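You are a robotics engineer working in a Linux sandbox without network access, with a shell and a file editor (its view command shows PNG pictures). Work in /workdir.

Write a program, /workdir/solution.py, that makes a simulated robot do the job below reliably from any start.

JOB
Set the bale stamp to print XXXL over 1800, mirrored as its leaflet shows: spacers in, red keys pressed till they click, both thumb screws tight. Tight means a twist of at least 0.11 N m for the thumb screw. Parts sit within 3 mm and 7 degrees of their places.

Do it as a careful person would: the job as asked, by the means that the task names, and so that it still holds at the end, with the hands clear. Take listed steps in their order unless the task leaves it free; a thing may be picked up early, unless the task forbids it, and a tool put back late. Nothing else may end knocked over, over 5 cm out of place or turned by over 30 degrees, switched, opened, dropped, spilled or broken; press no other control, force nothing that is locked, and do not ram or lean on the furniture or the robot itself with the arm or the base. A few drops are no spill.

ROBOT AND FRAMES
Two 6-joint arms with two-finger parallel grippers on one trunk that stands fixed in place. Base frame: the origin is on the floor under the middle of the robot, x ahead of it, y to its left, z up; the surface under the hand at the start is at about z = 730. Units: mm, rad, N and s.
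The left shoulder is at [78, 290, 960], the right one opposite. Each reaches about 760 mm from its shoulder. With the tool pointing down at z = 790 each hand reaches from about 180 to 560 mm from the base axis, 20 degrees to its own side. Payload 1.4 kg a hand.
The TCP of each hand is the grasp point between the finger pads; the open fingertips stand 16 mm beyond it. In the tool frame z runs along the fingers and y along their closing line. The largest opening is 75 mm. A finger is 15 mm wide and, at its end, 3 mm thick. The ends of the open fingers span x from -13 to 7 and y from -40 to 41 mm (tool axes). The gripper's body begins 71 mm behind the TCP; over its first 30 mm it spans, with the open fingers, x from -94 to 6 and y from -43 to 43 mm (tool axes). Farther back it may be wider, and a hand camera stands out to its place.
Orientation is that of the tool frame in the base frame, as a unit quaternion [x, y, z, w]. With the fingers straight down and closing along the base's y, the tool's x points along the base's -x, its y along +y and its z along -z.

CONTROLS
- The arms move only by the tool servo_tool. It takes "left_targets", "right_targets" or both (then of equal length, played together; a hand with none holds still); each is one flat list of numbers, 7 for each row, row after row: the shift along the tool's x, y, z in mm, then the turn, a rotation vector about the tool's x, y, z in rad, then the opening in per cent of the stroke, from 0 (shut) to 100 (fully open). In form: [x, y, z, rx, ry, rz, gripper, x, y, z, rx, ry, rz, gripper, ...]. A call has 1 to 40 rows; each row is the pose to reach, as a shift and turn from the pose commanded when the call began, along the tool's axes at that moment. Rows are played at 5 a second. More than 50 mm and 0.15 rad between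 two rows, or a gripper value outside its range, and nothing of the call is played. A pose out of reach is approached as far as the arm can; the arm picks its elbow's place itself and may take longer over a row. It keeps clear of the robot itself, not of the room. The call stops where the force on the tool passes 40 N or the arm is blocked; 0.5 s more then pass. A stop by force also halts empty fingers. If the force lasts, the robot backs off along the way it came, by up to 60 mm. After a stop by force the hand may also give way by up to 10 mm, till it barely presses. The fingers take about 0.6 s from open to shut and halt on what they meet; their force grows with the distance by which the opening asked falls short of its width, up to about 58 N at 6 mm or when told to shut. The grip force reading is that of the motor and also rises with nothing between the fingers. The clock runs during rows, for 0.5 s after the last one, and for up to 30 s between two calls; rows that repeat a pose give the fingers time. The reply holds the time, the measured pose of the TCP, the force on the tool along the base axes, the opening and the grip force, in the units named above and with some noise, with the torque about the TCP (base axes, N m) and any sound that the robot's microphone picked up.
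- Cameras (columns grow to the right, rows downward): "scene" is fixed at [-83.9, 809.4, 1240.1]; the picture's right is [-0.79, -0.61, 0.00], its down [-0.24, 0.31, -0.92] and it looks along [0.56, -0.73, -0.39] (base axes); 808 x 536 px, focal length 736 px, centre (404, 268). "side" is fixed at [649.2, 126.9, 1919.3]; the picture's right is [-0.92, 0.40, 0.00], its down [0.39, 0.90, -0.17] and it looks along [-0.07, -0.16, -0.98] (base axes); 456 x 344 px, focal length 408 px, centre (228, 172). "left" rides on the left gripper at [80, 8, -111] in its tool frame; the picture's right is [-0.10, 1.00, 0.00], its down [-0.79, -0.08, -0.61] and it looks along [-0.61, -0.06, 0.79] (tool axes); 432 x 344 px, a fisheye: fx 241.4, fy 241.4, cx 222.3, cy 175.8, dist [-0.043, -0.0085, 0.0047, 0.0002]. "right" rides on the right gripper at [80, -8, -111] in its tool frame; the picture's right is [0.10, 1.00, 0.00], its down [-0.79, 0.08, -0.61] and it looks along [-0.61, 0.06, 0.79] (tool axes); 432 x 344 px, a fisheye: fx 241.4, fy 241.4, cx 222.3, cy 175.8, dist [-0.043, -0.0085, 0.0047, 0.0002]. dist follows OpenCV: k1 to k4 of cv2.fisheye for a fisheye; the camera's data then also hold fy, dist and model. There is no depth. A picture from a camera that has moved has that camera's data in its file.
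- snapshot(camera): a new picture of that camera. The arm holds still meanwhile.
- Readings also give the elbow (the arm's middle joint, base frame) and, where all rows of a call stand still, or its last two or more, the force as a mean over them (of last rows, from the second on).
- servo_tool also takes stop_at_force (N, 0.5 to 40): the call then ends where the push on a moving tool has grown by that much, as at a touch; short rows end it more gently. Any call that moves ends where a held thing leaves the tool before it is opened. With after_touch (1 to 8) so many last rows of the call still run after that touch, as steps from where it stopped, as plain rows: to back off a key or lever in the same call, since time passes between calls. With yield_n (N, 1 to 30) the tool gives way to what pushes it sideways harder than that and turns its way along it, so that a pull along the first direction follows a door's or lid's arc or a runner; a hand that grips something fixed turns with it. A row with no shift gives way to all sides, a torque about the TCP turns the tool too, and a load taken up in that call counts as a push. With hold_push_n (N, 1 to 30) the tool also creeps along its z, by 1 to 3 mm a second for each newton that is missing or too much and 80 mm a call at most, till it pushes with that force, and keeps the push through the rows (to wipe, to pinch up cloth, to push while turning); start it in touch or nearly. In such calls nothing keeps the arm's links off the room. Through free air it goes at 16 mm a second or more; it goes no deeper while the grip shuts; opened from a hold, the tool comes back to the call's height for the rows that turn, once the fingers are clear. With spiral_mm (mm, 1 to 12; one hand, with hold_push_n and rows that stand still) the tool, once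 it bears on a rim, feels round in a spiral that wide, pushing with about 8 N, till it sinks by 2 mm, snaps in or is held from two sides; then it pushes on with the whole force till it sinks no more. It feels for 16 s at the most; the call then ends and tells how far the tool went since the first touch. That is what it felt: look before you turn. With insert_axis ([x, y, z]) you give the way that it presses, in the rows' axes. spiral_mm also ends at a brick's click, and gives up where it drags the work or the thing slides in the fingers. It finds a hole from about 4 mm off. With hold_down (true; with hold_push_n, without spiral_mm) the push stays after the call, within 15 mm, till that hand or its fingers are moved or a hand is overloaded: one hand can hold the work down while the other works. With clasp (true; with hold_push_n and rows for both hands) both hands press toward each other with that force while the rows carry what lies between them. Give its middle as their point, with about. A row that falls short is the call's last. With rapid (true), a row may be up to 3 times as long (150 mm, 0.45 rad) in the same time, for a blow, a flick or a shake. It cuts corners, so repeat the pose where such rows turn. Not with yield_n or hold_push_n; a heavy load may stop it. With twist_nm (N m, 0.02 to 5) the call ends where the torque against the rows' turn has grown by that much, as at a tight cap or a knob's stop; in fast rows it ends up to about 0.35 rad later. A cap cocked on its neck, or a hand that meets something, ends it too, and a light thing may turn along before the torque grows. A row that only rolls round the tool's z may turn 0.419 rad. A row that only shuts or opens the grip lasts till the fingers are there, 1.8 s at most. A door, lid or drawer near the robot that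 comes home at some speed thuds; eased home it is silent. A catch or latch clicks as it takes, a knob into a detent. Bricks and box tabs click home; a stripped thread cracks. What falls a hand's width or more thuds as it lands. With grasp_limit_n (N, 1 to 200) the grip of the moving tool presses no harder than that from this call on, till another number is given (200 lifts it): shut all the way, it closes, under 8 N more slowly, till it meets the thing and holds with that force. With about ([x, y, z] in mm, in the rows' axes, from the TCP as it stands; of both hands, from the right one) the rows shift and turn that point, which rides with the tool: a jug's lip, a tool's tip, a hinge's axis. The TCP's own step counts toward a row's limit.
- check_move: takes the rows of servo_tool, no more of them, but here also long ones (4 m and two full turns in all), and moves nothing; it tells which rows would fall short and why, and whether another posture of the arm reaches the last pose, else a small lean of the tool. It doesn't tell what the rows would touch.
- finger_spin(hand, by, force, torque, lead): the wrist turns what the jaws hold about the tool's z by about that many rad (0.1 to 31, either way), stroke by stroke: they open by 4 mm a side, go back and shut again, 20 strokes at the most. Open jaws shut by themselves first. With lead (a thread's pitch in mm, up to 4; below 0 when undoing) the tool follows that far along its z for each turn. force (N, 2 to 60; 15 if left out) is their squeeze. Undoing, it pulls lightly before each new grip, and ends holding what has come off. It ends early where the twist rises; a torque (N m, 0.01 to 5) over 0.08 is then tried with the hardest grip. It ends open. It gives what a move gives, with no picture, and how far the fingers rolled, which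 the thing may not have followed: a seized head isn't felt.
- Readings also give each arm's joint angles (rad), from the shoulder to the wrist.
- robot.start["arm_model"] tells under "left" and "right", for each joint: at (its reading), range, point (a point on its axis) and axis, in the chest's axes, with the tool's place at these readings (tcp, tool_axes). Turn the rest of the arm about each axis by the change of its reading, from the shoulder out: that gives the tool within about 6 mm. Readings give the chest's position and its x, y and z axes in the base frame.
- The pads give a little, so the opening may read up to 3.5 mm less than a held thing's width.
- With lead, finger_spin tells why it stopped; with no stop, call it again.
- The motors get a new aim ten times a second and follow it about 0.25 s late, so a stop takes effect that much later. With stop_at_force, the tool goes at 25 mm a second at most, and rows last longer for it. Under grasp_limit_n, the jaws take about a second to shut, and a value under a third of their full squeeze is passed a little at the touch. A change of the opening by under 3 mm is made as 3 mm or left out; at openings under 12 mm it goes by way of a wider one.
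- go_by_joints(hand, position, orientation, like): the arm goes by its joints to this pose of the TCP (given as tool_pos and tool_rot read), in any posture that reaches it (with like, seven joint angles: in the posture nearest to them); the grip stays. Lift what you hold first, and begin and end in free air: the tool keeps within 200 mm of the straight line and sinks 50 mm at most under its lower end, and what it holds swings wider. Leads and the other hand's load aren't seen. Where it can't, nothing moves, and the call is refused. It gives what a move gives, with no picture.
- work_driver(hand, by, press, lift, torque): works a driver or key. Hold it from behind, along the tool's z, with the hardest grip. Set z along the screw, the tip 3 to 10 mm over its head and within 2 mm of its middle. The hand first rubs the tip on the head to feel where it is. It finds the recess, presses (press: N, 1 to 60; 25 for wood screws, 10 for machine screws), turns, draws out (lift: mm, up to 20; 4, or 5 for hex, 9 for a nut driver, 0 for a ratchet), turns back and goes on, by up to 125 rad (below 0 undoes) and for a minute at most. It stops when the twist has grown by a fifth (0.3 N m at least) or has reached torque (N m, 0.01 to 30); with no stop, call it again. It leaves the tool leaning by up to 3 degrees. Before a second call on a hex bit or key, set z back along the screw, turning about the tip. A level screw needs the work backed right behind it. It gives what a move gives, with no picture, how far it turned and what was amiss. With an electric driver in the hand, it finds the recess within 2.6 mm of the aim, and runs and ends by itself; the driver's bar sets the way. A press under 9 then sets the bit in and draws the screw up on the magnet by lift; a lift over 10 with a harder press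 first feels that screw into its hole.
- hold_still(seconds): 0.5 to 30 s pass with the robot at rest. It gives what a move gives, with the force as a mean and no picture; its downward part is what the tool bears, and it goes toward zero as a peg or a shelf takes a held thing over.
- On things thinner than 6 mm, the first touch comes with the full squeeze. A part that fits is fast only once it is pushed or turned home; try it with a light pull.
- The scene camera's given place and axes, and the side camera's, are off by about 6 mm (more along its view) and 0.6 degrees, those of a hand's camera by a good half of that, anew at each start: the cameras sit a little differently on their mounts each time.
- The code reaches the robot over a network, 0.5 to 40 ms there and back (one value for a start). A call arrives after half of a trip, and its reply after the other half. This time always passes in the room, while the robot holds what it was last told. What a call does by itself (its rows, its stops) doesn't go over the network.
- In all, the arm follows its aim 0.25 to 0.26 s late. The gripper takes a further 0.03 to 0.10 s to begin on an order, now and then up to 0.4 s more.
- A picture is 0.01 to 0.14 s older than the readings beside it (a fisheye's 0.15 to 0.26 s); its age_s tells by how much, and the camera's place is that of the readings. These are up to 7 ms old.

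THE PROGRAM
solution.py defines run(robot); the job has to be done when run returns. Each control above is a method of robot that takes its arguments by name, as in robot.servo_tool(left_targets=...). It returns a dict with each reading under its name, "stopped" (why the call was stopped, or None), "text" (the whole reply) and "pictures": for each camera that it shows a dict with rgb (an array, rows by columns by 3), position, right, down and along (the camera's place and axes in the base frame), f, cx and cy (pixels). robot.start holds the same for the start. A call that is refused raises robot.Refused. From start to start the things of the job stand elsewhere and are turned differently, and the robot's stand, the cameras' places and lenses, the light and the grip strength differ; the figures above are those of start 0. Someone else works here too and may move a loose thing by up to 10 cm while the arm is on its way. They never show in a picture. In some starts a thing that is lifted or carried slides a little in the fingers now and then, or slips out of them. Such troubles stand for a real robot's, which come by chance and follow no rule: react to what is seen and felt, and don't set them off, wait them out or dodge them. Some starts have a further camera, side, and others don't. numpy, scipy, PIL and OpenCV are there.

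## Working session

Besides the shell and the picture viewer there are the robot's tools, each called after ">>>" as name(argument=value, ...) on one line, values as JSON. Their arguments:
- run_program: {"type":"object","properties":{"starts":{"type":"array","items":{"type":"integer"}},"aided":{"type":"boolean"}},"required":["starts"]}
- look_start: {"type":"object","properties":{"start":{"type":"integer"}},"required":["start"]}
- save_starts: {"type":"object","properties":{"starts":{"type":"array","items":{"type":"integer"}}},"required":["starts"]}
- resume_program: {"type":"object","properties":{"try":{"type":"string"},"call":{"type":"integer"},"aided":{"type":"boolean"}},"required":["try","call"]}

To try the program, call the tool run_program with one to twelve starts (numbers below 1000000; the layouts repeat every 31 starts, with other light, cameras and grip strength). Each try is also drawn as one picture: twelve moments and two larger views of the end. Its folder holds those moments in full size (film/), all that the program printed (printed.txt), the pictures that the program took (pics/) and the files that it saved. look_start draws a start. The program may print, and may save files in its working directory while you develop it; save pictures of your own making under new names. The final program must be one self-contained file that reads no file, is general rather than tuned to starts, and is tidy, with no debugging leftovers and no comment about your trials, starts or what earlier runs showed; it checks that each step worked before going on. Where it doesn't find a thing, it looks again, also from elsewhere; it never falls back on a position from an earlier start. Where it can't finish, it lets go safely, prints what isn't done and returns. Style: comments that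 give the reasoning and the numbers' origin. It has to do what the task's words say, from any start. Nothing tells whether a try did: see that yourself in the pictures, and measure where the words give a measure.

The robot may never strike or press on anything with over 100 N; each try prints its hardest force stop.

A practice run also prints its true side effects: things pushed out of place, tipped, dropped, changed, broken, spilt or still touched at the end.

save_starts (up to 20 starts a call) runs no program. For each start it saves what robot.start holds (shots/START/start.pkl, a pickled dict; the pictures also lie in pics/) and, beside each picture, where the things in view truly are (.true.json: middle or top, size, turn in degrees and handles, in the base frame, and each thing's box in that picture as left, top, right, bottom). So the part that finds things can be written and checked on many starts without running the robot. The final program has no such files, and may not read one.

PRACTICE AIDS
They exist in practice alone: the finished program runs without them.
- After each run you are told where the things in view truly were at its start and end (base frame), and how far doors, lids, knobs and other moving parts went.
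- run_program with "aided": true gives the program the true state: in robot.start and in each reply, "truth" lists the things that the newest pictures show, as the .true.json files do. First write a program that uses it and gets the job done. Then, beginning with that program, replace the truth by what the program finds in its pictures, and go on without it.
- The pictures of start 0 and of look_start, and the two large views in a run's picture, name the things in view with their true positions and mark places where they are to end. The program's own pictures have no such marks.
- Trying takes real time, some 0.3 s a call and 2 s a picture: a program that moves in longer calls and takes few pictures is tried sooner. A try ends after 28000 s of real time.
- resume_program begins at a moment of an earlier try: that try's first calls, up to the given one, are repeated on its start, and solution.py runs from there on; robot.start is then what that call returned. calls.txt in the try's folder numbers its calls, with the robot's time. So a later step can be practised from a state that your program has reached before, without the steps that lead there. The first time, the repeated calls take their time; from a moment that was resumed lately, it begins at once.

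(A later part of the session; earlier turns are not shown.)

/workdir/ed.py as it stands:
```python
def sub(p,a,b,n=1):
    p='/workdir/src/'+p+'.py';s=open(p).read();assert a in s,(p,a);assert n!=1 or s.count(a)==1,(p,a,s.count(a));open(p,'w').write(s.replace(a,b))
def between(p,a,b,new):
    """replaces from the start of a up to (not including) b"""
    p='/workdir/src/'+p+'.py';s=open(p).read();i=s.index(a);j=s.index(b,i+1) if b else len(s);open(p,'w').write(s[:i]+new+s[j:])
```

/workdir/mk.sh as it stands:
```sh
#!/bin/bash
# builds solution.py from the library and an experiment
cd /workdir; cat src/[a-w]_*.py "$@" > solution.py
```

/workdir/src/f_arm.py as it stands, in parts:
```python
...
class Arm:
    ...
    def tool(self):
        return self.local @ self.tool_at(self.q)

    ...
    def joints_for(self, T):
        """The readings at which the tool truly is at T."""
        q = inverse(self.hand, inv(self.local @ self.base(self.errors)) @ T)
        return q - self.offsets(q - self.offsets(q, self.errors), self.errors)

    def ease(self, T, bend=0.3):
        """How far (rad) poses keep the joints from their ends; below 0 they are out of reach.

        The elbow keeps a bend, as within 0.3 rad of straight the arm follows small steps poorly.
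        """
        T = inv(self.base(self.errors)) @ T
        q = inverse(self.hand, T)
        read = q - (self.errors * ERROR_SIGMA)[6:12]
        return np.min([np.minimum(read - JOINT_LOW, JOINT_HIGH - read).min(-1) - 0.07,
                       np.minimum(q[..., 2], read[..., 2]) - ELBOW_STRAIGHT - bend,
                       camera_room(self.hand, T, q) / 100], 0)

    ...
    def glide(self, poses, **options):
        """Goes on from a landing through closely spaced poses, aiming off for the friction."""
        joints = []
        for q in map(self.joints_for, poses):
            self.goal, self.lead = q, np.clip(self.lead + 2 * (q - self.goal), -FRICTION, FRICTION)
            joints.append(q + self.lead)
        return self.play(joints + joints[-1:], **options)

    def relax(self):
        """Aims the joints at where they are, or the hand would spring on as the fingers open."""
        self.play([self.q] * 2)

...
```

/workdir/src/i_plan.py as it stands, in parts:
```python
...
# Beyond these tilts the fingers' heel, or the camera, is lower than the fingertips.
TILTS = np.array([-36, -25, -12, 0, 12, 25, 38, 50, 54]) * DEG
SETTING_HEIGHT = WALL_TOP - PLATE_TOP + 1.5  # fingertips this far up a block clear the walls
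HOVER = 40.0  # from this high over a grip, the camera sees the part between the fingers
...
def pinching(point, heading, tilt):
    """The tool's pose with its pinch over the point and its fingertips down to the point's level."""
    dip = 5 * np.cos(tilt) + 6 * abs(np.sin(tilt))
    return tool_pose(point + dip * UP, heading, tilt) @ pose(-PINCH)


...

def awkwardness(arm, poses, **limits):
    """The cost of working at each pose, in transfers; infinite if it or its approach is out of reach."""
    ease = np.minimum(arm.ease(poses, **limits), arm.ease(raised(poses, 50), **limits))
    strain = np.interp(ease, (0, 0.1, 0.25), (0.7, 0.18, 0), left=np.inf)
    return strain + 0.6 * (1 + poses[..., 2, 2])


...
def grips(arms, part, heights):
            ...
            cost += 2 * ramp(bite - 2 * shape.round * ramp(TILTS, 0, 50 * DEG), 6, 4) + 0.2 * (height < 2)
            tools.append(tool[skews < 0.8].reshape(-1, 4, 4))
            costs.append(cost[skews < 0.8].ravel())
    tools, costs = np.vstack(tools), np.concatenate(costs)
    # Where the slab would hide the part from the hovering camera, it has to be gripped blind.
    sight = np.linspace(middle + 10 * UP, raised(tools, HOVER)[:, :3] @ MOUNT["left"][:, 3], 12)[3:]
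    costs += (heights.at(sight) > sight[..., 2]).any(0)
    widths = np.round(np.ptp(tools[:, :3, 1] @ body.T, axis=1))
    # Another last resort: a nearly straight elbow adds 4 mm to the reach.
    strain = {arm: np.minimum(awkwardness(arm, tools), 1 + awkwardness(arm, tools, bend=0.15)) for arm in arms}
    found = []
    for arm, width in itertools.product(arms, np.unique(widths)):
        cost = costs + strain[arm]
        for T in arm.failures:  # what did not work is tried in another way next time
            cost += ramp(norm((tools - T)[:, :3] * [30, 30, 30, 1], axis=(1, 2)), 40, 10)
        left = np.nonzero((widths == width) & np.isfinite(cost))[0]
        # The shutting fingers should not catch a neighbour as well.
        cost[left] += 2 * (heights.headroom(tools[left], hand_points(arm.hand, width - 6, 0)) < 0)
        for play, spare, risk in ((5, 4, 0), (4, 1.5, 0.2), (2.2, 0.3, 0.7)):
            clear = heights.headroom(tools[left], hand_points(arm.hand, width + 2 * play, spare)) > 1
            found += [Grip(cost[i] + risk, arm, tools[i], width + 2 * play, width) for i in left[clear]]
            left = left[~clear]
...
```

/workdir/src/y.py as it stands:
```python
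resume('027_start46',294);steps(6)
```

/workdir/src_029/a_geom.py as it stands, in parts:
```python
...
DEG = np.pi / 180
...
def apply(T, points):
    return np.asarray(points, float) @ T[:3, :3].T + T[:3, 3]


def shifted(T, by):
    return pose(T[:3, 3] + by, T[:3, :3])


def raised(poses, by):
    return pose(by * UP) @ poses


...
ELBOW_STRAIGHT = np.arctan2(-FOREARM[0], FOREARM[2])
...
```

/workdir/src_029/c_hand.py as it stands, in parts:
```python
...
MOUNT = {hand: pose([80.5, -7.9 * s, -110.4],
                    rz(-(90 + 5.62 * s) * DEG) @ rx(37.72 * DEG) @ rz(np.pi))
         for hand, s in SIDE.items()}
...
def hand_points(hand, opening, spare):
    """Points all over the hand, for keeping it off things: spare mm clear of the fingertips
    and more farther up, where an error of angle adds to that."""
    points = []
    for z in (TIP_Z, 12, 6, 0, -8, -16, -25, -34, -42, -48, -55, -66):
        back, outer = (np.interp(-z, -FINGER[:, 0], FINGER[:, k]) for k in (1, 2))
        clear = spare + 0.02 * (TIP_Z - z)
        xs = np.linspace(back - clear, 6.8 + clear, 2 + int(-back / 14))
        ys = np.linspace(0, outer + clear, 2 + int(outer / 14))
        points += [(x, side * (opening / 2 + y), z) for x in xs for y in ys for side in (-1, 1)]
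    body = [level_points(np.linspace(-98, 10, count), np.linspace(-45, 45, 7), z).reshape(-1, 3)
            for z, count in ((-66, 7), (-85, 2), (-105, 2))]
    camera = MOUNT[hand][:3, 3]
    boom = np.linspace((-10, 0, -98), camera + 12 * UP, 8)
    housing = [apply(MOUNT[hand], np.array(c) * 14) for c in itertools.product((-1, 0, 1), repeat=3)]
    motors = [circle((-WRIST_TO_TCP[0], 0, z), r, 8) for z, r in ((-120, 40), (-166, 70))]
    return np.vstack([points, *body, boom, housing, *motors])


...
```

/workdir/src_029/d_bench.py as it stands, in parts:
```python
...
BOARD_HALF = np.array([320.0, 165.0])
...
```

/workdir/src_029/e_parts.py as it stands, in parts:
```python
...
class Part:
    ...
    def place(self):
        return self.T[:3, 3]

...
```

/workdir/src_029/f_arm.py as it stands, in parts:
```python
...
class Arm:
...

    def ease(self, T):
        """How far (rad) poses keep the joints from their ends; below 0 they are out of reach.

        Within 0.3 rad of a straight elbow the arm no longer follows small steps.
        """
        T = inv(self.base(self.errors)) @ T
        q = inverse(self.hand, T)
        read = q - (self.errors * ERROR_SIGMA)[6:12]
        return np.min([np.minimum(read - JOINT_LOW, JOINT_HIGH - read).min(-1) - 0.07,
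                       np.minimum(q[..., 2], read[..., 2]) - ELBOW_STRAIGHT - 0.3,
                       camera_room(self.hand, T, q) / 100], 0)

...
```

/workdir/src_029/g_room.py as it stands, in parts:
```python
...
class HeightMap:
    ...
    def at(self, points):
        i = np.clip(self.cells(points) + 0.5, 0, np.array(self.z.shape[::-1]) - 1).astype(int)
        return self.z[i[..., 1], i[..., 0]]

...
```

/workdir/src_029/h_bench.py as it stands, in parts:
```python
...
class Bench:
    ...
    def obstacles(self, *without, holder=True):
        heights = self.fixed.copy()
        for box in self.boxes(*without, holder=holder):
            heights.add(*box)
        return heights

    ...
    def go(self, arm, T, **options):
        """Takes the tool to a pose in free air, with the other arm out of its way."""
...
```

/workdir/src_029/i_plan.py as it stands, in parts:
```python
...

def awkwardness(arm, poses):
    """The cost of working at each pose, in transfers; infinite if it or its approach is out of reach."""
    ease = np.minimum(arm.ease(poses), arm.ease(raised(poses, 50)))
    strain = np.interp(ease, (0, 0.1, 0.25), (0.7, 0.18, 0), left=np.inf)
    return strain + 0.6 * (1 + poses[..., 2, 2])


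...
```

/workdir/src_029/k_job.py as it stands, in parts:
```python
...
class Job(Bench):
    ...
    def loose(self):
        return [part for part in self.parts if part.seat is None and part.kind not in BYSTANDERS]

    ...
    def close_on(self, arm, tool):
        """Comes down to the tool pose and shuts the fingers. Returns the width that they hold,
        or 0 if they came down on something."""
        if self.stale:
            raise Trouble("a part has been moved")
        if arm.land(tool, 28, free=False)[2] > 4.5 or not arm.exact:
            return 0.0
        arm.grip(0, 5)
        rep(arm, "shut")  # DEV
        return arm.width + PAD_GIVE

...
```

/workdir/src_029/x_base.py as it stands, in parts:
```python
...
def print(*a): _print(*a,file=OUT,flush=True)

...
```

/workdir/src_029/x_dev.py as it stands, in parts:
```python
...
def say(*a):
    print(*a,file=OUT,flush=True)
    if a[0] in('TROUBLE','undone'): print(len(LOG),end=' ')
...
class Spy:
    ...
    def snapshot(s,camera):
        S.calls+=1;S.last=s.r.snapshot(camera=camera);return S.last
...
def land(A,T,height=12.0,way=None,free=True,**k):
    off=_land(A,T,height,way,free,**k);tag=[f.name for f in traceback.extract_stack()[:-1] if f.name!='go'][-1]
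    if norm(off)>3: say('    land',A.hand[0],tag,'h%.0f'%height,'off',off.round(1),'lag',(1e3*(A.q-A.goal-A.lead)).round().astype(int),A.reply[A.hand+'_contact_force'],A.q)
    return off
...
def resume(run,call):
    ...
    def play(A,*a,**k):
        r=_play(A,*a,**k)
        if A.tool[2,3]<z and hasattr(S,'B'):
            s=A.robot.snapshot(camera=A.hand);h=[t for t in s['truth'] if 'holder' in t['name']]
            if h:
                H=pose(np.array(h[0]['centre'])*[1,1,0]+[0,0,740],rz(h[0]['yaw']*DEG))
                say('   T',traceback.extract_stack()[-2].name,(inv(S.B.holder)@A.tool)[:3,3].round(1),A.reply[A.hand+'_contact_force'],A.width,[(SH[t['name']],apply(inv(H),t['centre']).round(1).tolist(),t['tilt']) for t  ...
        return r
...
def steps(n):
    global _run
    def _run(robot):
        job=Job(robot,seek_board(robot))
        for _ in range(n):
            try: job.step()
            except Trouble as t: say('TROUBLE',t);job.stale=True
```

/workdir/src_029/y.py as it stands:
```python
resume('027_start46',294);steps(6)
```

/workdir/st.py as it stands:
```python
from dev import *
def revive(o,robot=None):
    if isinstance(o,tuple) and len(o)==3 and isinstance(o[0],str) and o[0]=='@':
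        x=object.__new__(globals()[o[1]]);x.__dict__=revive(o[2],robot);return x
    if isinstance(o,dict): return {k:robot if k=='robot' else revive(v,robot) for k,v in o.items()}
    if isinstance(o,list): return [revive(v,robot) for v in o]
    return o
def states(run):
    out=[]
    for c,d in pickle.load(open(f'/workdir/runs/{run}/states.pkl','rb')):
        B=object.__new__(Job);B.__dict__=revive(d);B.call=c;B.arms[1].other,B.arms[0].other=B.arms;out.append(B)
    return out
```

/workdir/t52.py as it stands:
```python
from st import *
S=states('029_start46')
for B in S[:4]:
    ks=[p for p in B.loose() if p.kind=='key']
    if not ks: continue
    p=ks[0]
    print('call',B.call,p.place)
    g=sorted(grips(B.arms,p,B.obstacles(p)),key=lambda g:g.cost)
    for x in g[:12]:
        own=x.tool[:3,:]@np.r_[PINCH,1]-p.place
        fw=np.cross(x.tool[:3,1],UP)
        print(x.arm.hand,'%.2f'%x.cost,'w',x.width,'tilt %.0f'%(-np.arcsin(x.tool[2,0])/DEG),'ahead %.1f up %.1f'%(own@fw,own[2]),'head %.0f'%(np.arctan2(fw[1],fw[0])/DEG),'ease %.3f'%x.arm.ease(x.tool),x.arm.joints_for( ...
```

```bash
cd /workdir && grep -n "land" src/x_dev.py; grep -h "land . close_on" runs/02[567]_*/out.txt | cut -c1-160; grep -c "^transfer" runs/02[567]_*/out.txt | awk -F: '{s+=$2} END {print s}'
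```

```text
36:_land=Arm.land
37:def land(A,T,height=12.0,way=None,free=True,**k):
38:    off=_land(A,T,height,way,free,**k);tag=[f.name for f in traceback.extract_stack()[:-1] if f.name!='go'][-1]
39:    if norm(off)>3: say('    land',A.hand[0],tag,'h%.0f'%height,'off',off.round(1),'lag',(1e3*(A.q-A.goal-A.lead)).round().astype(int),A.reply[A.hand+'_contact_force'],A.q)
41:Arm.land=land
    land r close_on h28 off [0.3 0.5 3.4] lag [ 0 -9 -3 15  8  5] [1.0, 0.4, 1.1] [0.23 1.26 0.89 0.26 2.04 0.42]
    land l close_on h28 off [0.7 1.1 3. ] lag [ 0 -4 -9 15  6 12] [-0.6, 0.8, 0.3] [ 0.49  1.    1.19  0.93  1.56 -0.57]
    land r close_on h28 off [-0.2  0.5  3.7] lag [  1  -1 -12  22  11   8] [-0.8, -0.5, 0.8] [ 0.32  1.16  0.89  0.72  0.98 -0.91]
    land r close_on h28 off [0.  0.5 3.9] lag [  1  -2 -12  24   9   7] [-1.1, -0.1, 1.0] [0.17 1.12 1.09 0.21 1.68 0.04]
    land l close_on h28 off [0.3 1.2 3. ] lag [ 2 -6  1  8 13 12] [0.6, 0.5, 0.4] [ 0.43  1.39  0.55  0.81  0.8  -1.03]
    land l close_on h28 off [ 0.2 -1.1  5.1] lag [  0 -13  -3  24   3  10] [-0.1, 0.6, 9.1] [ 0.31  0.8   1.54  0.8   1.13 -1.44]
    land r close_on h28 off [-0.2  0.9  4.2] lag [  2   1 -18  23  12  10] [0.0, -0.5, 0.9] [ 0.77  0.96  1.28  0.23  1.23 -0.43]
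    land r close_on h28 off [0.3 0.9 3.4] lag [ 1 -3 -8 15 11  7] [-2.2, -0.1, 0.4] [ 0.16  1.36  0.58  0.61  1.19 -0.54]
    land r close_on h28 off [-0.6  1.2  3.4] lag [-3 -6 -2  9  4  9] [-0.1, -1.0, 0.4] [ 1.03  1.13  0.91  1.06  1.52 -1.56]
    land l close_on h28 off [5.5 1.6 5.3] lag [  0 -14  18 -20 -37  -4] [0.5, -0.8, 3.1] [-0.09  1.51  0.26  1.25  0.69 -1.45]
    land l close_on h28 off [0.  1.3 2.9] lag [  0  -1 -13  19   6   9] [-0.4, -0.9, 1.1] [0.11 1.08 1.06 0.52 1.69 0.24]
    land l close_on h28 off [-0.6  1.   3.1] lag [  0 -10   6   5   8   7] [-0.5, -0.7, 1.7] [ 0.02  1.16  0.88  0.82  0.97 -1.14]
    land r close_on h28 off [0.4 1.3 3.1] lag [ 0 -2 -9 14 10 12] [-0.6, -0.5, 1.0] [ 0.88  1.18  0.87  1.02  1.78 -1.73]
    land l close_on h28 off [0.6 1.4 2.8] lag [ 2 -5 -3  9 13 11] [0.2, -0.9, 1.0] [ 0.27  1.13  1.    0.38  1.16 -0.53]
    land r close_on h28 off [-1.3  0.1  3.2] lag [ 2 -8  1  7  7  7] [-0.5, -0.6, -0.3] [ 0.95  0.96  1.17  0.84  1.38 -1.19]
    land r close_on h28 off [-1.3  0.4  3.7] lag [  1 -11   8   1   8  11] [-0.9, -0.7, 1.0] [0.94 1.13 0.9  0.88 1.56 0.14]
    land r close_on h28 off [-1.   0.2  2.9] lag [ 1 -7 -1 11  7 10] [-1.2, -0.3, 0.1] [0.27 1.2  0.93 0.36 1.72 0.2 ]
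    land r close_on h28 off [-0.9  1.3  3.2] lag [ 3 -3 -8 13  7  5] [-0.9, -0.3, 0.3] [-0.07  1.13  0.92  1.    1.74  1.  ]
    land l close_on h28 off [-1.9  0.6  3.8] lag [ -1  -2 -12  15   9   8] [-0.1, -0.1, 0.2] [ 0.01  1.18  0.86  0.71  1.35 -0.5 ]
    land l close_on h28 off [-0.1  1.4  3.8] lag [  2 -11   1   8   8  11] [0.3, -0.4, 0.9] [ 0.15  1.1   0.99  0.61  1.48 -0.2 ]
    land l close_on h28 off [1.1 0.9 3. ] lag [ 0 -4 -8 15  7 13] [-0.5, -0.4, 1.0] [ 0.73  1.01  1.18  0.93  1.61 -0.07]
    land l close_on h28 off [-1.3 -5.  29.4] lag [  -3  -16 -105  188   -4  -51] [3.4, -1.3, -0.4] [0.38 1.27 0.79 0.84 1.02 2.04]
    land r close_on h28 off [-0.5  0.1  4.2] lag [  1 -10   3   7   5   8] [-0.6, 0.2, 0.2] [0.82 1.16 0.93 0.48 2.   0.69]
    land l close_on h28 off [0.5 1.4 3.2] lag [ -3   6 -28  27   6   9] [0.2, -0.7, 1.1] [0.58 1.07 1.04 0.76 1.88 0.81]
    land l close_on h28 off [1.3 1.  3.9] lag [ -2   7 -29  27   4  10] [-2.1, 0.2, -0.1] [0.41 1.11 0.94 1.11 1.77 1.51]
    land l close_on h28 off [-0.1  0.8  3. ] lag [ -4   5 -24  25   5   8] [0.3, 0.1, 1.0] [0.42 1.05 1.04 1.09 1.56 0.31]
    land l close_on h28 off [-0.2 -0.   3.1] lag [ -4   5 -28  33   4   9] [-1.4, 0.6, 0.3] [ 0.41  1.11  0.94  1.04  1.37 -1.09]
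    land l close_on h28 off [-2.2 -2.   2. ] lag [ -7  -6 -11  29   3   6] [0.6, -0.1, -0.1] [0.59 0.52 2.04 0.41 1.57 0.1 ]
    land r close_on h28 off [1. 1. 3.] lag [-1 -8  4  4  6  8] [-0.7, 0.2, 1.4] [ 0.66  1.11  1.02  0.37  1.19 -0.49]
    land r close_on h28 off [0.  0.6 3.2] lag [ 1 -6 -1 12  9  9] [-2.0, 0.4, 0.3] [ 0.17  1.19  0.84  0.73  1.33 -0.58]
    land l close_on h28 off [-0.5  0.8  5.8] lag [-1 -7 -8 17 13  7] [-2.3, -0.2, 8.9] [0.89 0.89 1.37 0.64 2.21 1.23]
    land r close_on h28 off [ 2.3 -3.6 12.7] lag [ -1 -35  13  41   7   6] [1.4, 1.9, 20.6] [0.63 1.09 0.91 1.12 1.59 0.23]
    land l close_on h28 off [0.  1.1 3.6] lag [-1  0 -8 11  9  7] [0.1, 0.3, 1.3] [0.66 1.18 0.78 1.14 1.57 1.02]
    land l close_on h28 off [1.3 2.  4.3] lag [ -1   1 -16  13   7   6] [0.3, 0.1, 0.5] [0.77 1.13 0.95 1.02 1.56 1.31]
    land l close_on h28 off [1.  0.9 3.9] lag [  0   1 -16  16   9   8] [0.3, 0.2, 0.5] [0.78 1.13 0.95 1.02 1.56 1.3 ]
718
```

```bash
cd /workdir && python - <<'E'
from ed import *
sub('i_plan','38, 50, 54]) * DEG','38, 50, 53]) * DEG')
sub('k_job','''        if arm.land(tool, 28, free=False)[2] > 4.5 or not arm.exact:
            return 0.0
''','''        high = arm.land(tool, 28, free=False)[2]
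        if high > 4.5 or not arm.exact:
            return 0.0
        if high > 2:  # friction has held the hand back, which may leave too little bite
            arm.play([arm.joints_for(raised(tool, share * (1 - high))) + arm.lead for share in (0.5, 1, 1)])
''')
E
./mk.sh src/x_dev.py; python t52.py
```

```text
call 322 [ 35.75 182.59  -3.  ]
left 5.67 w 31.0 tilt 53 ahead 0.0 up 12.3 head 64 ease -0.080 [0.39 1.52 0.42 0.21 1.48 0.01]
left 6.57 w 31.0 tilt 53 ahead -3.0 up 12.3 head 64 ease 0.008 [0.39 1.47 0.52 0.16 1.48 0.01]
left 7.18 w 30.0 tilt 53 ahead -6.0 up 12.3 head 79 ease -0.024 [0.44 1.49 0.49 0.2  1.73 0.2 ]
left 7.33 w 31.0 tilt 53 ahead -6.0 up 12.3 head 64 ease 0.076 [0.39 1.44 0.6  0.12 1.48 0.01]
call 354 [ 38.06 188.08  -3.  ]
left 8.77 w 31.0 tilt 53 ahead -6.0 up 12.3 head 64 ease -0.113 [0.38 1.53 0.4  0.22 1.46 0.  ]
```

```bash
cd /workdir && cat > t53.py <<'E'
from st import *
S=states('029_start46')
B=[b for b in S if b.call==322][0]
p=[p for p in B.loose() if p.kind=='key'][0];A=B.arms[0];H=B.obstacles(p)
print(MOUNT['left'].round(2),BOARD_HALF)
for tilt in (50,51,52,53,54):
  for h in (2.5,5,8,11.5):
    T=pinching(np.r_[p.place[:2],-10+h],64*DEG,tilt*DEG)
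    pts=hand_points('left',41,1.5);w=apply(T,pts);r=w[:,2]-H.at(w);i=r.argmin()
    print(tilt,h,'room %.1f'%r[i],pts[i].round(),w[i].round(),'ease %.3f'%A.ease(T),'elbow',A.joints_for(T)[2].round(2),'cam z %.1f'%apply(T,MOUNT['left'][:3,3])[2])
E
python t53.py; sed -n 1,22p src/c_hand.py
```

```text
[[  -0.1    -0.79   -0.61   80.5 ]
 [   1.     -0.08   -0.06    7.9 ]
 [   0.     -0.61    0.79 -110.4 ]
 [   0.      0.      0.      1.  ]] [320. 165.]
50 2.5 room -1.9 [  9. -20.   6.] [ 50. 165.  -2.] ease -0.300 elbow 0.24 cam z 17.8
50 5 room 0.6 [  9. -20.   6.] [ 50. 165.   1.] ease -0.300 elbow 0.24 cam z 20.3
50 8 room 3.6 [  9. -20.   6.] [ 50. 165.   4.] ease -0.300 elbow 0.24 cam z 23.3
50 11.5 room 7.1 [  9. -20.   6.] [ 50. 165.   7.] ease -0.300 elbow 0.24 cam z 26.8
51 2.5 room -2.1 [  9. -20.   6.] [ 50. 166.  -2.] ease -0.300 elbow 0.24 cam z 15.2
51 5 room 0.4 [  9. -20.   6.] [ 50. 166.   0.] ease -0.300 elbow 0.24 cam z 17.7
51 8 room 3.4 [  9. -20.   6.] [ 50. 166.   3.] ease -0.300 elbow 0.24 cam z 20.7
51 11.5 room 6.9 [  9. -20.   6.] [ 50. 166.   7.] ease -0.300 elbow 0.24 cam z 24.2
52 2.5 room -2.4 [ 84.  -6. -91.] [-17.  61.  -2.] ease -0.300 elbow 0.24 cam z 12.7
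52 5 room 0.1 [ 84.  -6. -91.] [-17.  61.   0.] ease -0.300 elbow 0.24 cam z 15.2
52 8 room 3.1 [ 84.  -6. -91.] [-17.  61.   3.] ease -0.300 elbow 0.24 cam z 18.2
52 11.5 room 6.6 [ 84.  -6. -91.] [-17.  61.   7.] ease -0.300 elbow 0.24 cam z 21.7
53 2.5 room -5.0 [ 101.   -4. -113.] [-31.  37.  -5.] ease -0.096 elbow 0.4 cam z 10.2
53 5 room -2.5 [ 101.   -4. -113.] [-31.  37.  -3.] ease -0.091 elbow 0.41 cam z 12.7
53 8 room 0.5 [ 101.   -4. -113.] [-31.  37.   0.] ease -0.086 elbow 0.42 cam z 15.7
53 11.5 room 4.0 [ 101.   -4. -113.] [-31.  37.   4.] ease -0.081 elbow 0.42 cam z 19.2
54 2.5 room -7.8 [ 101.   -4. -113.] [-31.  37.  -8.] ease -0.002 elbow 0.51 cam z 7.6
54 5 room -5.3 [ 101.   -4. -113.] [-31.  37.  -5.] ease 0.002 elbow 0.52 cam z 10.1
54 8 room -2.3 [ 101.   -4. -113.] [-31.  37.  -2.] ease 0.006 elbow 0.52 cam z 13.1
54 11.5 room 1.2 [ 101.   -4. -113.] [-31.  37.   1.] ease 0.011 elbow 0.53 cam z 16.6
# ======================================================================================
# The gripper as its own camera sees it. Figures are in the tool frame; the finger's profile
# was triangulated from hand pictures at several openings.
# ======================================================================================

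STROKE = 75.0
MOUNT = {hand: pose([80.5, -7.9 * s, -110.4],
                    rz(-(90 + 5.62 * s) * DEG) @ rx(37.72 * DEG) @ rz(np.pi))
         for hand, s in SIDE.items()}
MOUNT_SIGMA = np.array([3, 2, 5, 0.005, 0.005, 0.005])
TIP_Z = 16.5
# The edges that bound a finger in the picture; y counts from half the opening outward.
FINGER_FRONT = np.array([(6.8, 3.1, 14), (6.8, 4.2, 8), (6.8, 7.35, -10), (6.8, 15.5, -30),
                         (6.8, 20.5, -42)])
FINGER_BACK = np.array([(-3.7, -0.1, 15), (-15.2, 0.3, 5), (-39.7, 1.5, -25), (-54.6, 2.1, -42)])
FINGER_END = np.array([(6.3, 0.7, 16.7), (6.3, 1.6, 16.7)])
# Its cross sections: z, the back edge's x and the outer face's y.
FINGER = np.array([(TIP_Z, -5, 2.6), (5, -14, 4.6), (-10, -26, 7.3), (-25, -38, 13.4),
                   (-42, -55, 20.5), (-55, -94, 25)])


def finger_section(row, opening, side):
```

```bash
cd /workdir && python - <<'E'
from ed import *
sub('c_hand','np.array(c) * 14)','np.array(c) * 13.3)')
E
./mk.sh src/x_dev.py; python t52.py; echo "resume('029_start46',322);steps(7)" > src/y.py; ./mk.sh src/x_dev.py src/y.py; sed -n 55,99p src/x_dev.py
```

```text
call 322 [ 35.75 182.59  -3.  ]
left 3.75 w 31.0 tilt 53 ahead 0.0 up 8.8 head 64 ease -0.086 [0.39 1.53 0.42 0.21 1.48 0.01]
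left 4.56 w 30.0 tilt 53 ahead -3.0 up 8.8 head 79 ease -0.129 [0.44 1.56 0.36 0.26 1.73 0.2 ]
left 4.98 w 31.0 tilt 53 ahead -3.0 up 8.8 head 64 ease 0.004 [0.39 1.48 0.52 0.15 1.48 0.01]
left 5.29 w 30.0 tilt 53 ahead -6.0 up 8.8 head 79 ease -0.028 [0.44 1.5  0.48 0.19 1.73 0.2 ]
left 5.67 w 31.0 tilt 53 ahead 0.0 up 12.3 head 64 ease -0.080 [0.39 1.52 0.42 0.21 1.48 0.01]
left 6.57 w 31.0 tilt 53 ahead -3.0 up 12.3 head 64 ease 0.008 [0.39 1.47 0.52 0.16 1.48 0.01]
left 7.18 w 30.0 tilt 53 ahead -6.0 up 12.3 head 79 ease -0.024 [0.44 1.49 0.49 0.2  1.73 0.2 ]
left 7.33 w 31.0 tilt 53 ahead -6.0 up 12.3 head 64 ease 0.076 [0.39 1.44 0.6  0.12 1.48 0.01]
call 354 [ 38.06 188.08  -3.  ]
left 6.84 w 31.0 tilt 53 ahead -6.0 up 8.8 head 64 ease -0.120 [0.38 1.54 0.39 0.22 1.46 0.  ]
left 8.77 w 31.0 tilt 53 ahead -6.0 up 12.3 head 64 ease -0.113 [0.38 1.53 0.4  0.22 1.46 0.  ]
    if isinstance(o,list): return [plain(v) for v in o]
    return o
def revive(o,robot):
    if isinstance(o,tuple) and len(o)==3 and isinstance(o[0],str) and o[0]=='@':
        x=object.__new__(globals()[o[1]]);x.__dict__=revive(o[2],robot)
        if o[1]=='Part' and not hasattr(x,'odds'):
            x.odds=np.ones(4);x.stops=[]
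            if x.kind in PLAIN and x.seat is None: guess_top(x)
        return x
    if isinstance(o,dict): return {k:robot if k=='robot' else revive(v,robot) for k,v in o.items()}
    if isinstance(o,list): return [revive(v,robot) for v in o]
    return o
def resume(run,call):
    global seek_board
    seek_board=lambda robot:0
    def init(B,robot,board=None):
        B.__dict__=revive(dict(pickle.load(open(f'/workdir/runs/{run}/states.pkl','rb')))[call],robot);S.calls=call
        B.arms[1].other,B.arms[0].other=B.arms
        if B.working: B.working=[A for A in B.arms if A.hand==B.working.hand][0]
        for A in B.arms:
            if A.part: A.part=min(B.parts,key=lambda p:norm(p.T-A.part.T))
    Job.__init__=init
_run=run
def run(robot):
    t0=time.time()
    try: _run(Spy(robot))
    finally: pickle.dump([(c,plain(d)) for c,d in STATES],open('states.pkl','wb'));pickle.dump(LOG,open('log.pkl','wb'));print(round(time.time()-t0),round(time.process_time()))
def trace(names,z=62):
    _play=Arm.play
    def play(A,*a,**k):
        r=_play(A,*a,**k)
        if A.tool[2,3]<z and hasattr(S,'B'):
            s=A.robot.snapshot(camera=A.hand);h=[t for t in s['truth'] if 'holder' in t['name']]
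            if h:
                H=pose(np.array(h[0]['centre'])*[1,1,0]+[0,0,740],rz(h[0]['yaw']*DEG))
                say('   T',traceback.extract_stack()[-2].name,(inv(S.B.holder)@A.tool)[:3,3].round(1),A.reply[A.hand+'_contact_force'],A.width,[(SH[t['name']],apply(inv(H),t['centre']).round(1).tolist(),t['tilt']) for t in s['truth'] if SH.get(t['name']) in names and t['centre'][2]>754])
        return r
    Arm.play=play
def steps(n):
    global _run
    def _run(robot):
        job=Job(robot,seek_board(robot))
        for _ in range(n):
            try: job.step()
            except Trouble as t: say('TROUBLE',t);job.stale=True
```

```bash
cd /workdir && sed -n '318,326p' runs/029_start46/calls.txt | cut -c1-120; wc -l runs/029_start46/calls.txt
```

```text
318 852.0 s servo_tool
319 852.0 s snapshot
320 864.8 s servo_tool
321 871.9 s servo_tool
322 871.9 s snapshot
323 885.6 s servo_tool
324 885.6 s snapshot
325 889.0 s servo_tool
326 891.0 s servo_tool
382 runs/029_start46/calls.txt
```

>>> resume_program(try="029_start46", call=322, aided=true)

```text
start 46: the program ran to its end; ended at 1196 s after 102 calls; force stops 4, the hardest at 40 N; side effects: none; picture: runs/031_start46/film.png
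truly, at the start (base frame, mm): letter x type middle [538.0, 340.0, 752.0], turned -171.0 degrees; letter x type middle [461.0, -4.0, 752.0], turned -172.0 degrees; letter x type middle [351.0, 111.0, 742.0], turned 84.0 degrees; letter l type middle [491.0, 350.0, 752.0], turned 29.0 degrees; spacer block middle [425.0, -131.0, 750.0], turned 73.0 degrees; figure one type middle [432.0, 383.0, 737.0], turned 90.0 degrees; figure eight type middle [439.0, 287.0, 752.0], turned -7.0 degrees; figure nought type middle [432.0, 329.0, 752.0], turned -127.0 degrees; figure nought type middle [500.0, 68.0, 752.0], turned 103.0 degrees; spacer block middle [672.0, -192.0, 750.0], turned 16.0 degrees; locking key middle [717.0, 14.0, 737.0], turned -104.0 degrees; locking key middle [465.0, -82.0, 751.0], turned 103.0 degrees; thumb screw middle [511.0, -206.0, 751.0], turned 47.0 degrees; thumb screw middle [423.0, 65.0, 751.0], turned 127.0 degrees; spare label bundle middle [435.0, -328.0, 742.0], turned -84.0 degrees; small square tray middle [470.0, -440.0, 741.0], turned -90.0 degrees
truly, at the end (base frame, mm): letter x type middle [486.0, -13.0, 760.0], turned 76.0 degrees; letter x type middle [477.0, -52.0, 760.0], turned 76.0 degrees; letter x type middle [482.0, -33.0, 760.0], turned 76.0 degrees; letter l type middle [491.0, 5.0, 760.0], turned -104.0 degrees; spacer block middle [495.0, 22.0, 758.0], turned 76.0 degrees; figure one type middle [422.0, -41.0, 760.0], turned -104.0 degrees; figure eight type middle [426.0, -24.0, 760.0], turned -104.0 degrees; figure nought type middle [431.0, -5.0, 760.0], turned 76.0 degrees; figure nought type middle [436.0, 16.0, 760.0], turned 76.0 degrees; spacer block middle [441.0, 36.0, 758.0], turned 74.0 degrees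; locking key middle [726.0, 7.0, 737.0], turned -160.0 degrees; locking key middle [499.0, 39.0, 759.0], turned 76.0 degrees; thumb screw middle [511.0, -206.0, 751.0], turned 47.0 degrees; thumb screw middle [436.0, 225.0, 751.0], turned 118.0 degrees; blue work board middle [535.0, 50.0, 742.0], turned -90.0 degrees; stamp type holder middle [451.0, -39.0, 749.0], turned -104.0 degrees
1 15 28 41 204 56
```

```bash
cd /workdir && grep -v " tour \|look_from" runs/031_start46/out.txt | cut -c1-220 | head -40; cat lg.sh; ./lg.sh 031_start46 0 10 260
```

```text
step at call 322
transfer key [ 35.75 182.59  -3.  ] [-0.33  0.94 -0.  ] left 6.48 False tilt 53 [-140.    25.     7.8] [-1.   -0.   -0.04]
EVENT 878.5 stopped in row 28 (left hand): the force on the tool passed its limit at 40 N (the readings are from after the stop); the commanded pose is now the measured one None
    land l take h12 off [-10.1 -21.7 -35.1] lag [  3  42 -27 124  22  12] [1.9, -1.6, -1.0] [0.39 1.47 0.44 0.38 1.49 0.01]
EVENT 882.8 stopped in row 9 (left hand): the force on the tool passed its limit at 40 N (the readings are from after the stop); the commanded pose is now the measured one None
    land l take h12 off [ -9.  -23.3 -35.3] lag [  3  56 -60 152  13  16] [0.5, -0.6, -1.0] [0.39 1.49 0.41 0.41 1.48 0.01]
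EVENT 886.0 stopped in row 4 (left hand): the force on the tool passed its limit at 40 N (the readings are from after the stop); the commanded pose is now the measured one None
    land l take h12 off [-0.5  0.5  3.7] lag [  0   2 -20  25  10   9] [-1.7, 0.6, 0.8] [0.39 1.43 0.45 0.28 1.48 0.01]
  look 87 l take [-0.79 -0.82 -0.29] 0.77 0.00 [ 51.12 -74.44 -13.47] 
refit [ 0.01 -1.71  0.   -0.    0.    0.36] 0.60
EVENT 894.6 stopped in row 8 (left hand): the force on the tool passed its limit at 40 N (the readings are from after the stop); the commanded pose is now the measured one None
    land l close_on h28 off [ -4.9 -11.6   0.3] lag [  3 -87 157 -33  16  18] [-5.0, 2.9, 1.7] [0.46 1.52 0.41 0.3  1.83 0.28]
TROUBLE the key could not be gripped as it was seen
step at call 334
  look 100 l visit [ 0.06 -0.72  0.25] 0.88 0.48 [ 51.18 -74.31 -13.39] STALE
survey M(-64,-50)0.70 7(-126,-115)0.66 stand(245,101)0.72 stand(245,21)0.73 screw(-175,-100)0.53 screw(256,-24)0.63 key^(36,183)0.71 seated [0, 1, 2, 3, 4, 5, 6, 7, 8, 9, 10]
step at call 365
transfer key [ 35.62 183.09  -3.  ] [-0.4   0.92  0.  ] left 7.43 False tilt 53 [-140.    25.     7.8] [-1.   -0.   -0.04]
  look 101 l take [ 0.14 -1.4   0.14] 0.77 0.00 [ 51.18 -74.31 -13.39] 
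refit [ 0.69 -2.87  0.   -0.   -0.   -0.12] 0.61
  shut l 1009.5 at [ 31.27 171.72  12.45] F [1.3, -0.8, -0.5] M [0.03, 0.03, -0.02] w 0.0
TROUBLE the key could not be gripped as it was seen
step at call 369
  look 114 l visit [-0.01 -1.22 -0.19] 0.86 0.48 [ 51.06 -74.48 -13.5 ] STALE
survey M(-64,-50)0.70 7(-126,-115)0.66 stand(245,101)0.72 stand(245,21)0.73 screw(-175,-100)0.53 screw(256,-24)0.63 key^(43,193)0.69 seated [0, 1, 2, 3, 4, 5, 6, 7, 8, 9, 10]
step at call 397
TROUBLE the key cannot be gripped where it lies
step at call 397
  look 127 r visit [-0.41 -0.44 -0.95] 0.74 0.00 [ 50.9  -74.53 -13.86] STALE
survey M(-64,-50)0.70 7(-126,-115)0.66 stand(245,101)0.72 stand(245,21)0.73 screw(-175,-100)0.53 screw(256,-24)0.63 key^(42,193)0.67 seated [0, 1, 2, 3, 4, 5, 6, 7, 8, 9, 10]
step at call 424
TROUBLE the key cannot be gripped where it lies
#!/bin/bash
# lg.sh run from to : the log between two looks, without tours
awk -v a=$2 -v b=$3 '/^  look /{n=$2} n>=a&&n<=b' runs/$1/out.txt | grep -v ' tour \|^still\|^survey' | sed -E 's/ M \[[^]]*\]//; s/  +/ /g; s/\[ /[/g; s/(\.[0-9])[0-9]\]/\1]/g' | cut -c1-${4:-130}
step at call 322
transfer key [35.75 182.59 -3. ] [-0.33 0.94 -0. ] left 6.48 False tilt 53 [-140. 25. 7.8] [-1. -0. -0.0]
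EVENT 878.5 stopped in row 28 (left hand): the force on the tool passed its limit at 40 N (the readings are from after the stop); the commanded pose is now the measured one None
 land l take h12 off [-10.1 -21.7 -35.1] lag [3 42 -27 124 22 12] [1.9, -1.6, -1.0] [0.39 1.47 0.44 0.38 1.49 0.0]
EVENT 882.8 stopped in row 9 (left hand): the force on the tool passed its limit at 40 N (the readings are from after the stop); the commanded pose is now the measured one None
 land l take h12 off [-9. -23.3 -35.3] lag [3 56 -60 152 13 16] [0.5, -0.6, -1.0] [0.39 1.49 0.41 0.41 1.48 0.0]
EVENT 886.0 stopped in row 4 (left hand): the force on the tool passed its limit at 40 N (the readings are from after the stop); the commanded pose is now the measured one None
 land l take h12 off [-0.5 0.5 3.7] lag [0 2 -20 25 10 9] [-1.7, 0.6, 0.8] [0.39 1.43 0.45 0.28 1.48 0.0]
```

```bash
cd /workdir && python - <<'E'
from ed import *
sub('f_arm','''    def ease(self, T, bend=0.3):
        """How far (rad) poses keep the joints from their ends; below 0 they are out of reach.

        The elbow keeps a bend, as within 0.3 rad of straight the arm follows small steps poorly.
        """''','''    def ease(self, T):
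        """How far (rad) poses keep the joints from their ends; below 0 they are out of reach.

        Within 0.3 rad of a straight elbow the arm no longer follows small steps.
        """''')
sub('f_arm','- ELBOW_STRAIGHT - bend,','- ELBOW_STRAIGHT - 0.3,')
sub('i_plan','''def awkwardness(arm, poses, **limits):''','''def awkwardness(arm, poses):''')
sub('i_plan','''    ease = np.minimum(arm.ease(poses, **limits), arm.ease(raised(poses, 50), **limits))''','''    ease = np.minimum(arm.ease(poses), arm.ease(raised(poses, 50)))''')
sub('i_plan','''    # Another last resort: a nearly straight elbow adds 4 mm to the reach.
    strain = {arm: np.minimum(awkwardness(arm, tools), 1 + awkwardness(arm, tools, bend=0.15)) for arm in arms}
    found = []
    for arm, width in itertools.product(arms, np.unique(widths)):
        cost = costs + strain[arm]
''','''    found = []
    for arm, width in itertools.product(arms, np.unique(widths)):
        cost = costs + awkwardness(arm, tools)
''')
E
cat > src/y.py <<'E'
resume('029_start46',322)
def _run(robot):
    B=Job(robot,0);A=B.arms[0];p=[p for p in B.loose() if p.kind=='key'][0]
    def tru():
        s=robot.snapshot(camera='scene')
        say('  T',A.tool[:3,3].round(1),A.reply['left_contact_force'],[(t['centre'],t['yaw'],t['tilt']) for t in s['truth'] if 'key' in t['name'] and t['centre'][0]>600])
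    T=pinching(np.r_[p.place[:2]+[1,-3],4],66*DEG,53*DEG)
    say('ease',A.ease(T))
    B.go(A,raised(T,HOVER),opening=6)
    say(A.land(raised(T,-4),28,free=False));tru()
    for k in range(4):
        A.glide([shifted(T,[-x,-x/20,-4]) for x in np.arange(4,25,4)+24*k]);tru()
    A.relax();B.go(A,raised(A.tool,HOVER));tru()
E
./mk.sh src/x_dev.py src/y.py
```

```text
(no output)
```

>>> resume_program(try="029_start46", call=322, aided=true)

```text
start 46: the program crashed; ended at 882 s after 2 calls; force stops 0; side effects: none; picture: runs/032_start46/film.png
truly, at the start (base frame, mm): letter x type middle [538.0, 340.0, 752.0], turned -171.0 degrees; letter x type middle [461.0, -4.0, 752.0], turned -172.0 degrees; letter x type middle [351.0, 111.0, 742.0], turned 84.0 degrees; letter l type middle [491.0, 350.0, 752.0], turned 29.0 degrees; spacer block middle [425.0, -131.0, 750.0], turned 73.0 degrees; figure one type middle [432.0, 383.0, 737.0], turned 90.0 degrees; figure eight type middle [439.0, 287.0, 752.0], turned -7.0 degrees; figure nought type middle [432.0, 329.0, 752.0], turned -127.0 degrees; figure nought type middle [500.0, 68.0, 752.0], turned 103.0 degrees; spacer block middle [672.0, -192.0, 750.0], turned 16.0 degrees; locking key middle [717.0, 14.0, 737.0], turned -104.0 degrees; locking key middle [465.0, -82.0, 751.0], turned 103.0 degrees; thumb screw middle [511.0, -206.0, 751.0], turned 47.0 degrees; thumb screw middle [423.0, 65.0, 751.0], turned 127.0 degrees; spare label bundle middle [435.0, -328.0, 742.0], turned -84.0 degrees; small square tray middle [470.0, -440.0, 741.0], turned -90.0 degrees
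truly, at the end (base frame, mm): letter x type middle [486.0, -13.0, 760.0], turned 76.0 degrees; letter x type middle [477.0, -52.0, 760.0], turned 76.0 degrees; letter x type middle [482.0, -33.0, 760.0], turned 76.0 degrees; letter l type middle [491.0, 5.0, 760.0], turned -104.0 degrees; spacer block middle [495.0, 22.0, 758.0], turned 76.0 degrees; figure one type middle [422.0, -41.0, 760.0], turned -104.0 degrees; figure eight type middle [426.0, -24.0, 760.0], turned -104.0 degrees; figure nought type middle [431.0, -5.0, 760.0], turned 76.0 degrees; figure nought type middle [436.0, 16.0, 760.0], turned 76.0 degrees; spacer block middle [441.0, 36.0, 758.0], turned 74.0 degrees; locking key middle [717.0, 14.0, 737.0], turned -104.0 degrees; locking key middle [499.0, 39.0, 759.0], turned 76.0 degrees; thumb screw middle [511.0, -206.0, 751.0], turned 47.0 degrees; thumb screw middle [436.0, 225.0, 751.0], turned 118.0 degrees; blue work board middle [535.0, 50.0, 742.0], turned -90.0 degrees; spare label bundle middle [435.0, -328.0, 742.0], turned -84.0 degrees
5 0
Traceback (most recent call last):
  File "solution.py", line 2539, in run
    try: _run(Spy(robot))
         ~~~~^^^^^^^^^^^^
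  File "solution.py", line 2568, in _run
    say(A.land(raised(T,-4),28,free=False));tru()
    ~~~^^^^^^^^^^^^^^^^^^^^^^^^^^^^^^^^^^^^
  File "solution.py", line 2466, in say
    if a[0] in('TROUBLE','undone'): print(len(LOG),end=' ')
       ^^^^^^^^^^^^^^^^^^^^^^^^^^^
ValueError: The truth value of an array with more than one element is ambiguous. Use a.any() or a.all()
```

```bash
cd /workdir && cat runs/$(ls runs | tail -1)/out.txt | cut -c1-200
```

```text
ease -0.003203869101096657
    land l _run h12 off [-0.1  1.4  3.4] lag [  0   4 -19  18   9   6] [-3.3, 1.1, -1.0] [0.4  1.39 0.52 0.25 1.51 0.03]
[-1.07 -0.22  0.72]
```

```bash
cd /workdir && sed -i "s/say(A.land(/say('l',A.land(/; s/53\*DEG/55*DEG/" src/y.py && ./mk.sh src/x_dev.py src/y.py
```

```text
(no output)
```

>>> resume_program(try="029_start46", call=322, aided=true)

```text
start 46: the program ran to its end; ended at 895 s after 14 calls; force stops 0; side effects: none; picture: runs/033_start46/film.png
truly, at the start (base frame, mm): letter x type middle [538.0, 340.0, 752.0], turned -171.0 degrees; letter x type middle [461.0, -4.0, 752.0], turned -172.0 degrees; letter x type middle [351.0, 111.0, 742.0], turned 84.0 degrees; letter l type middle [491.0, 350.0, 752.0], turned 29.0 degrees; spacer block middle [425.0, -131.0, 750.0], turned 73.0 degrees; figure one type middle [432.0, 383.0, 737.0], turned 90.0 degrees; figure eight type middle [439.0, 287.0, 752.0], turned -7.0 degrees; figure nought type middle [432.0, 329.0, 752.0], turned -127.0 degrees; figure nought type middle [500.0, 68.0, 752.0], turned 103.0 degrees; spacer block middle [672.0, -192.0, 750.0], turned 16.0 degrees; locking key middle [717.0, 14.0, 737.0], turned -104.0 degrees; locking key middle [465.0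, -82.0, 751.0], turned 103.0 degrees; thumb screw middle [511.0, -206.0, 751.0], turned 47.0 degrees; thumb screw middle [423.0, 65.0, 751.0], turned 127.0 degrees; spare label bundle middle [435.0, -328.0, 742.0], turned -84.0 degrees; small square tray middle [470.0, -440.0, 741.0], turned -90.0 degrees
truly, at the end (base frame, mm): letter x type middle [486.0, -13.0, 760.0], turned 76.0 degrees; letter x type middle [477.0, -52.0, 760.0], turned 76.0 degrees; letter x type middle [482.0, -33.0, 760.0], turned 76.0 degrees; letter l type middle [491.0, 5.0, 760.0], turned -104.0 degrees; spacer block middle [495.0, 22.0, 758.0], turned 76.0 degrees; figure one type middle [422.0, -41.0, 760.0], turned -104.0 degrees; figure eight type middle [426.0, -24.0, 760.0], turned -104.0 degrees; figure nought type middle [431.0, -4.0, 760.0], turned 76.0 degrees; figure nought type middle [436.0, 16.0, 760.0], turned 76.0 degrees; spacer block middle [441.0, 36.0, 758.0], turned 74.0 degrees; locking key middle [717.0, 15.0, 737.0], turned -157.0 degrees; locking key middle [499.0, 39.0, 759.0], turned 76.0 degrees; thumb screw middle [511.0, -206.0, 751.0], turned 47.0 degrees; thumb screw middle [436.0, 225.0, 751.0], turned 118.0 degrees; spare label bundle middle [435.0, -328.0, 742.0], turned -84.0 degrees; blue work board middle [535.0, 50.0, 742.0], turned -90.0 degrees
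16 1
```

```bash
cd /workdir && cat runs/$(ls runs | tail -1)/out.txt | cut -c1-200
```

```text
ease 0.12956034918361975
    land l _run h28 off [0.8 0.3 3.9] lag [  2  -4 -10  20   8   6] [-1.2, 1.3, 0.7] [0.4  1.41 0.66 0.04 1.51 0.03]
l [0.8  0.34 3.9 ]
  T [ 34.  171.9  19.1] [-1.2, 1.3, 0.7] [([717.0, 14.0, 737.0], -104.0, 90)]
  T [  9.6 170.8  14.1] [4.9, -1.8, -1.3] [([717.0, 15.0, 737.0], -157.0, 90)]
  T [-16.  168.6  13.5] [3.6, -1.7, -0.3] [([717.0, 15.0, 737.0], -157.0, 90)]
  T [-37.3 167.8  15.2] [2.2, -1.5, -1.1] [([717.0, 15.0, 737.0], -157.0, 90)]
  T [-61.7 166.6  15.4] [4.1, -2.0, -0.4] [([717.0, 15.0, 737.0], -157.0, 90)]
    land l _run h12 off [-0.6  0.2  3.4] lag [ 1 -7  1 10 13  9] [0.1, 0.3, 0.4] [ 0.24  1.11  1.12 -0.11  1.39 -0.05]
  T [-61.1 166.2  58.1] [0.1, 0.3, 0.4] [([717.0, 15.0, 737.0], -157.0, 90)]
```

```bash
cd /workdir && cat > src/y.py <<'E'
resume('029_start46',322)
def _run(robot):
    B=Job(robot,0);A=B.arms[0];p=[p for p in B.loose() if p.kind=='key'][0]
    def tru():
        s=robot.snapshot(camera='left')
        say('  T',A.tool[:3,3].round(1),A.reply['left_contact_force'],[(t['centre'],t['yaw'],t['tilt']) for t in s['truth'] if 'key' in t['name'] and t['centre'][0]>600])
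    T=pinching(np.r_[p.place[:2]+[4,0],4],66*DEG,55*DEG)
    say('ease',A.ease(T))
    B.go(A,raised(T,HOVER),opening=0)
    say('l',A.land(raised(T,-9),28,free=False));tru()
    for k in range(10):
        A.glide([shifted(T,[-x,-x/20,-9]) for x in np.array([2,4])+4*k]);tru()
    A.relax();B.go(A,raised(A.tool,HOVER));tru()
E
./mk.sh src/x_dev.py src/y.py
```

```text
(no output)
```

>>> resume_program(try="029_start46", call=322, aided=true)

```text
start 46: the program ran to its end; ended at 898 s after 26 calls; force stops 0; side effects: none; picture: runs/034_start46/film.png
truly, at the start (base frame, mm): letter x type middle [538.0, 340.0, 752.0], turned -171.0 degrees; letter x type middle [461.0, -4.0, 752.0], turned -172.0 degrees; letter x type middle [351.0, 111.0, 742.0], turned 84.0 degrees; letter l type middle [491.0, 350.0, 752.0], turned 29.0 degrees; spacer block middle [425.0, -131.0, 750.0], turned 73.0 degrees; figure one type middle [432.0, 383.0, 737.0], turned 90.0 degrees; figure eight type middle [439.0, 287.0, 752.0], turned -7.0 degrees; figure nought type middle [432.0, 329.0, 752.0], turned -127.0 degrees; figure nought type middle [500.0, 68.0, 752.0], turned 103.0 degrees; spacer block middle [672.0, -192.0, 750.0], turned 16.0 degrees; locking key middle [717.0, 14.0, 737.0], turned -104.0 degrees; locking key middle [465.0, -82.0, 751.0], turned 103.0 degrees; thumb screw middle [511.0, -206.0, 751.0], turned 47.0 degrees; thumb screw middle [423.0, 65.0, 751.0], turned 127.0 degrees; spare label bundle middle [435.0, -328.0, 742.0], turned -84.0 degrees; small square tray middle [470.0, -440.0, 741.0], turned -90.0 degrees
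truly, at the end (base frame, mm): letter x type middle [486.0, -13.0, 760.0], turned 76.0 degrees; letter x type middle [477.0, -52.0, 760.0], turned 76.0 degrees; letter x type middle [482.0, -33.0, 760.0], turned 76.0 degrees; letter l type middle [491.0, 5.0, 760.0], turned -104.0 degrees; spacer block middle [495.0, 22.0, 758.0], turned 76.0 degrees; figure one type middle [422.0, -41.0, 760.0], turned -104.0 degrees; figure eight type middle [426.0, -24.0, 760.0], turned -104.0 degrees; figure nought type middle [431.0, -4.0, 760.0], turned 76.0 degrees; figure nought type middle [436.0, 17.0, 760.0], turned 76.0 degrees; spacer block middle [441.0, 36.0, 758.0], turned 74.0 degrees; locking key middle [717.0, 14.0, 737.0], turned -157.0 degrees; locking key middle [499.0, 39.0, 759.0], turned 76.0 degrees; thumb screw middle [511.0, -206.0, 751.0], turned 47.0 degrees; thumb screw middle [436.0, 225.0, 751.0], turned 118.0 degrees; spare label bundle middle [435.0, -328.0, 742.0], turned -84.0 degrees; blue work board middle [535.0, 50.0, 742.0], turned -90.0 degrees
22 1
```

```bash
cd /workdir && cat runs/$(ls runs | tail -1)/out.txt | cut -c1-200
```

```text
ease 0.050553869149579544
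    land l _run h28 off [1.3 2.1 5.6] lag [ 1 -4 -6  5  7  7] [-3.1, 2.1, 1.9] [0.4  1.46 0.58 0.07 1.51 0.03]
l [1.31 2.11 5.64]
  T [ 37.5 176.6  15.8] [-3.1, 2.1, 1.9] [([717.0, 14.0, 737.0], -77.0, 90)]
  T [ 36.6 178.3  16.9] [3.7, -2.1, 2.2] [([717.0, 14.0, 737.0], -157.0, 90)]
  T [ 34.3 177.6  17.4] [3.7, -4.2, 1.3] [([717.0, 14.0, 737.0], -157.0, 90)]
  T [ 28.2 178.4  17.1] [-1.5, -0.8, 0.7] [([717.0, 14.0, 737.0], 45.0, 90)]
  T [ 25.5 178.4  19.1] [4.8, -3.9, 1.7] [([717.0, 14.0, 737.0], -157.0, 90)]
  T [ 22.1 177.5  18.2] [3.7, -3.0, 1.6] [([717.0, 14.0, 737.0], 67.0, 90)]
  T [ 17.6 177.   18.4] [4.2, -4.7, 2.1] [([717.0, 14.0, 737.0], -157.0, 90)]
  T [ 15.5 177.   18.8] [4.3, -4.4, 2.5] [([717.0, 14.0, 737.0], -157.0, 90)]
  T [ 10.3 176.6  18.5] [4.4, -3.5, 2.6] [([717.0, 14.0, 737.0], -157.0, 90)]
  T [  6.7 176.9  19.6] [0.4, -3.3, 2.3] [([717.0, 14.0, 737.0], -157.0, 90)]
  T [  2.6 176.7  18.6] [4.3, -5.1, 2.0] [([717.0, 14.0, 737.0], -157.0, 90)]
    land l _run h12 off [-0.4 -0.5  3.5] lag [ 1 -9  3 13 10  7] [-1.5, 0.4, 0.4] [ 0.34  1.24  0.87 -0.03  1.45  0.02]
  T [  4.  176.6  64.3] [-1.5, 0.4, 0.4] [([717.0, 14.0, 737.0], -157.0, 90)]
```

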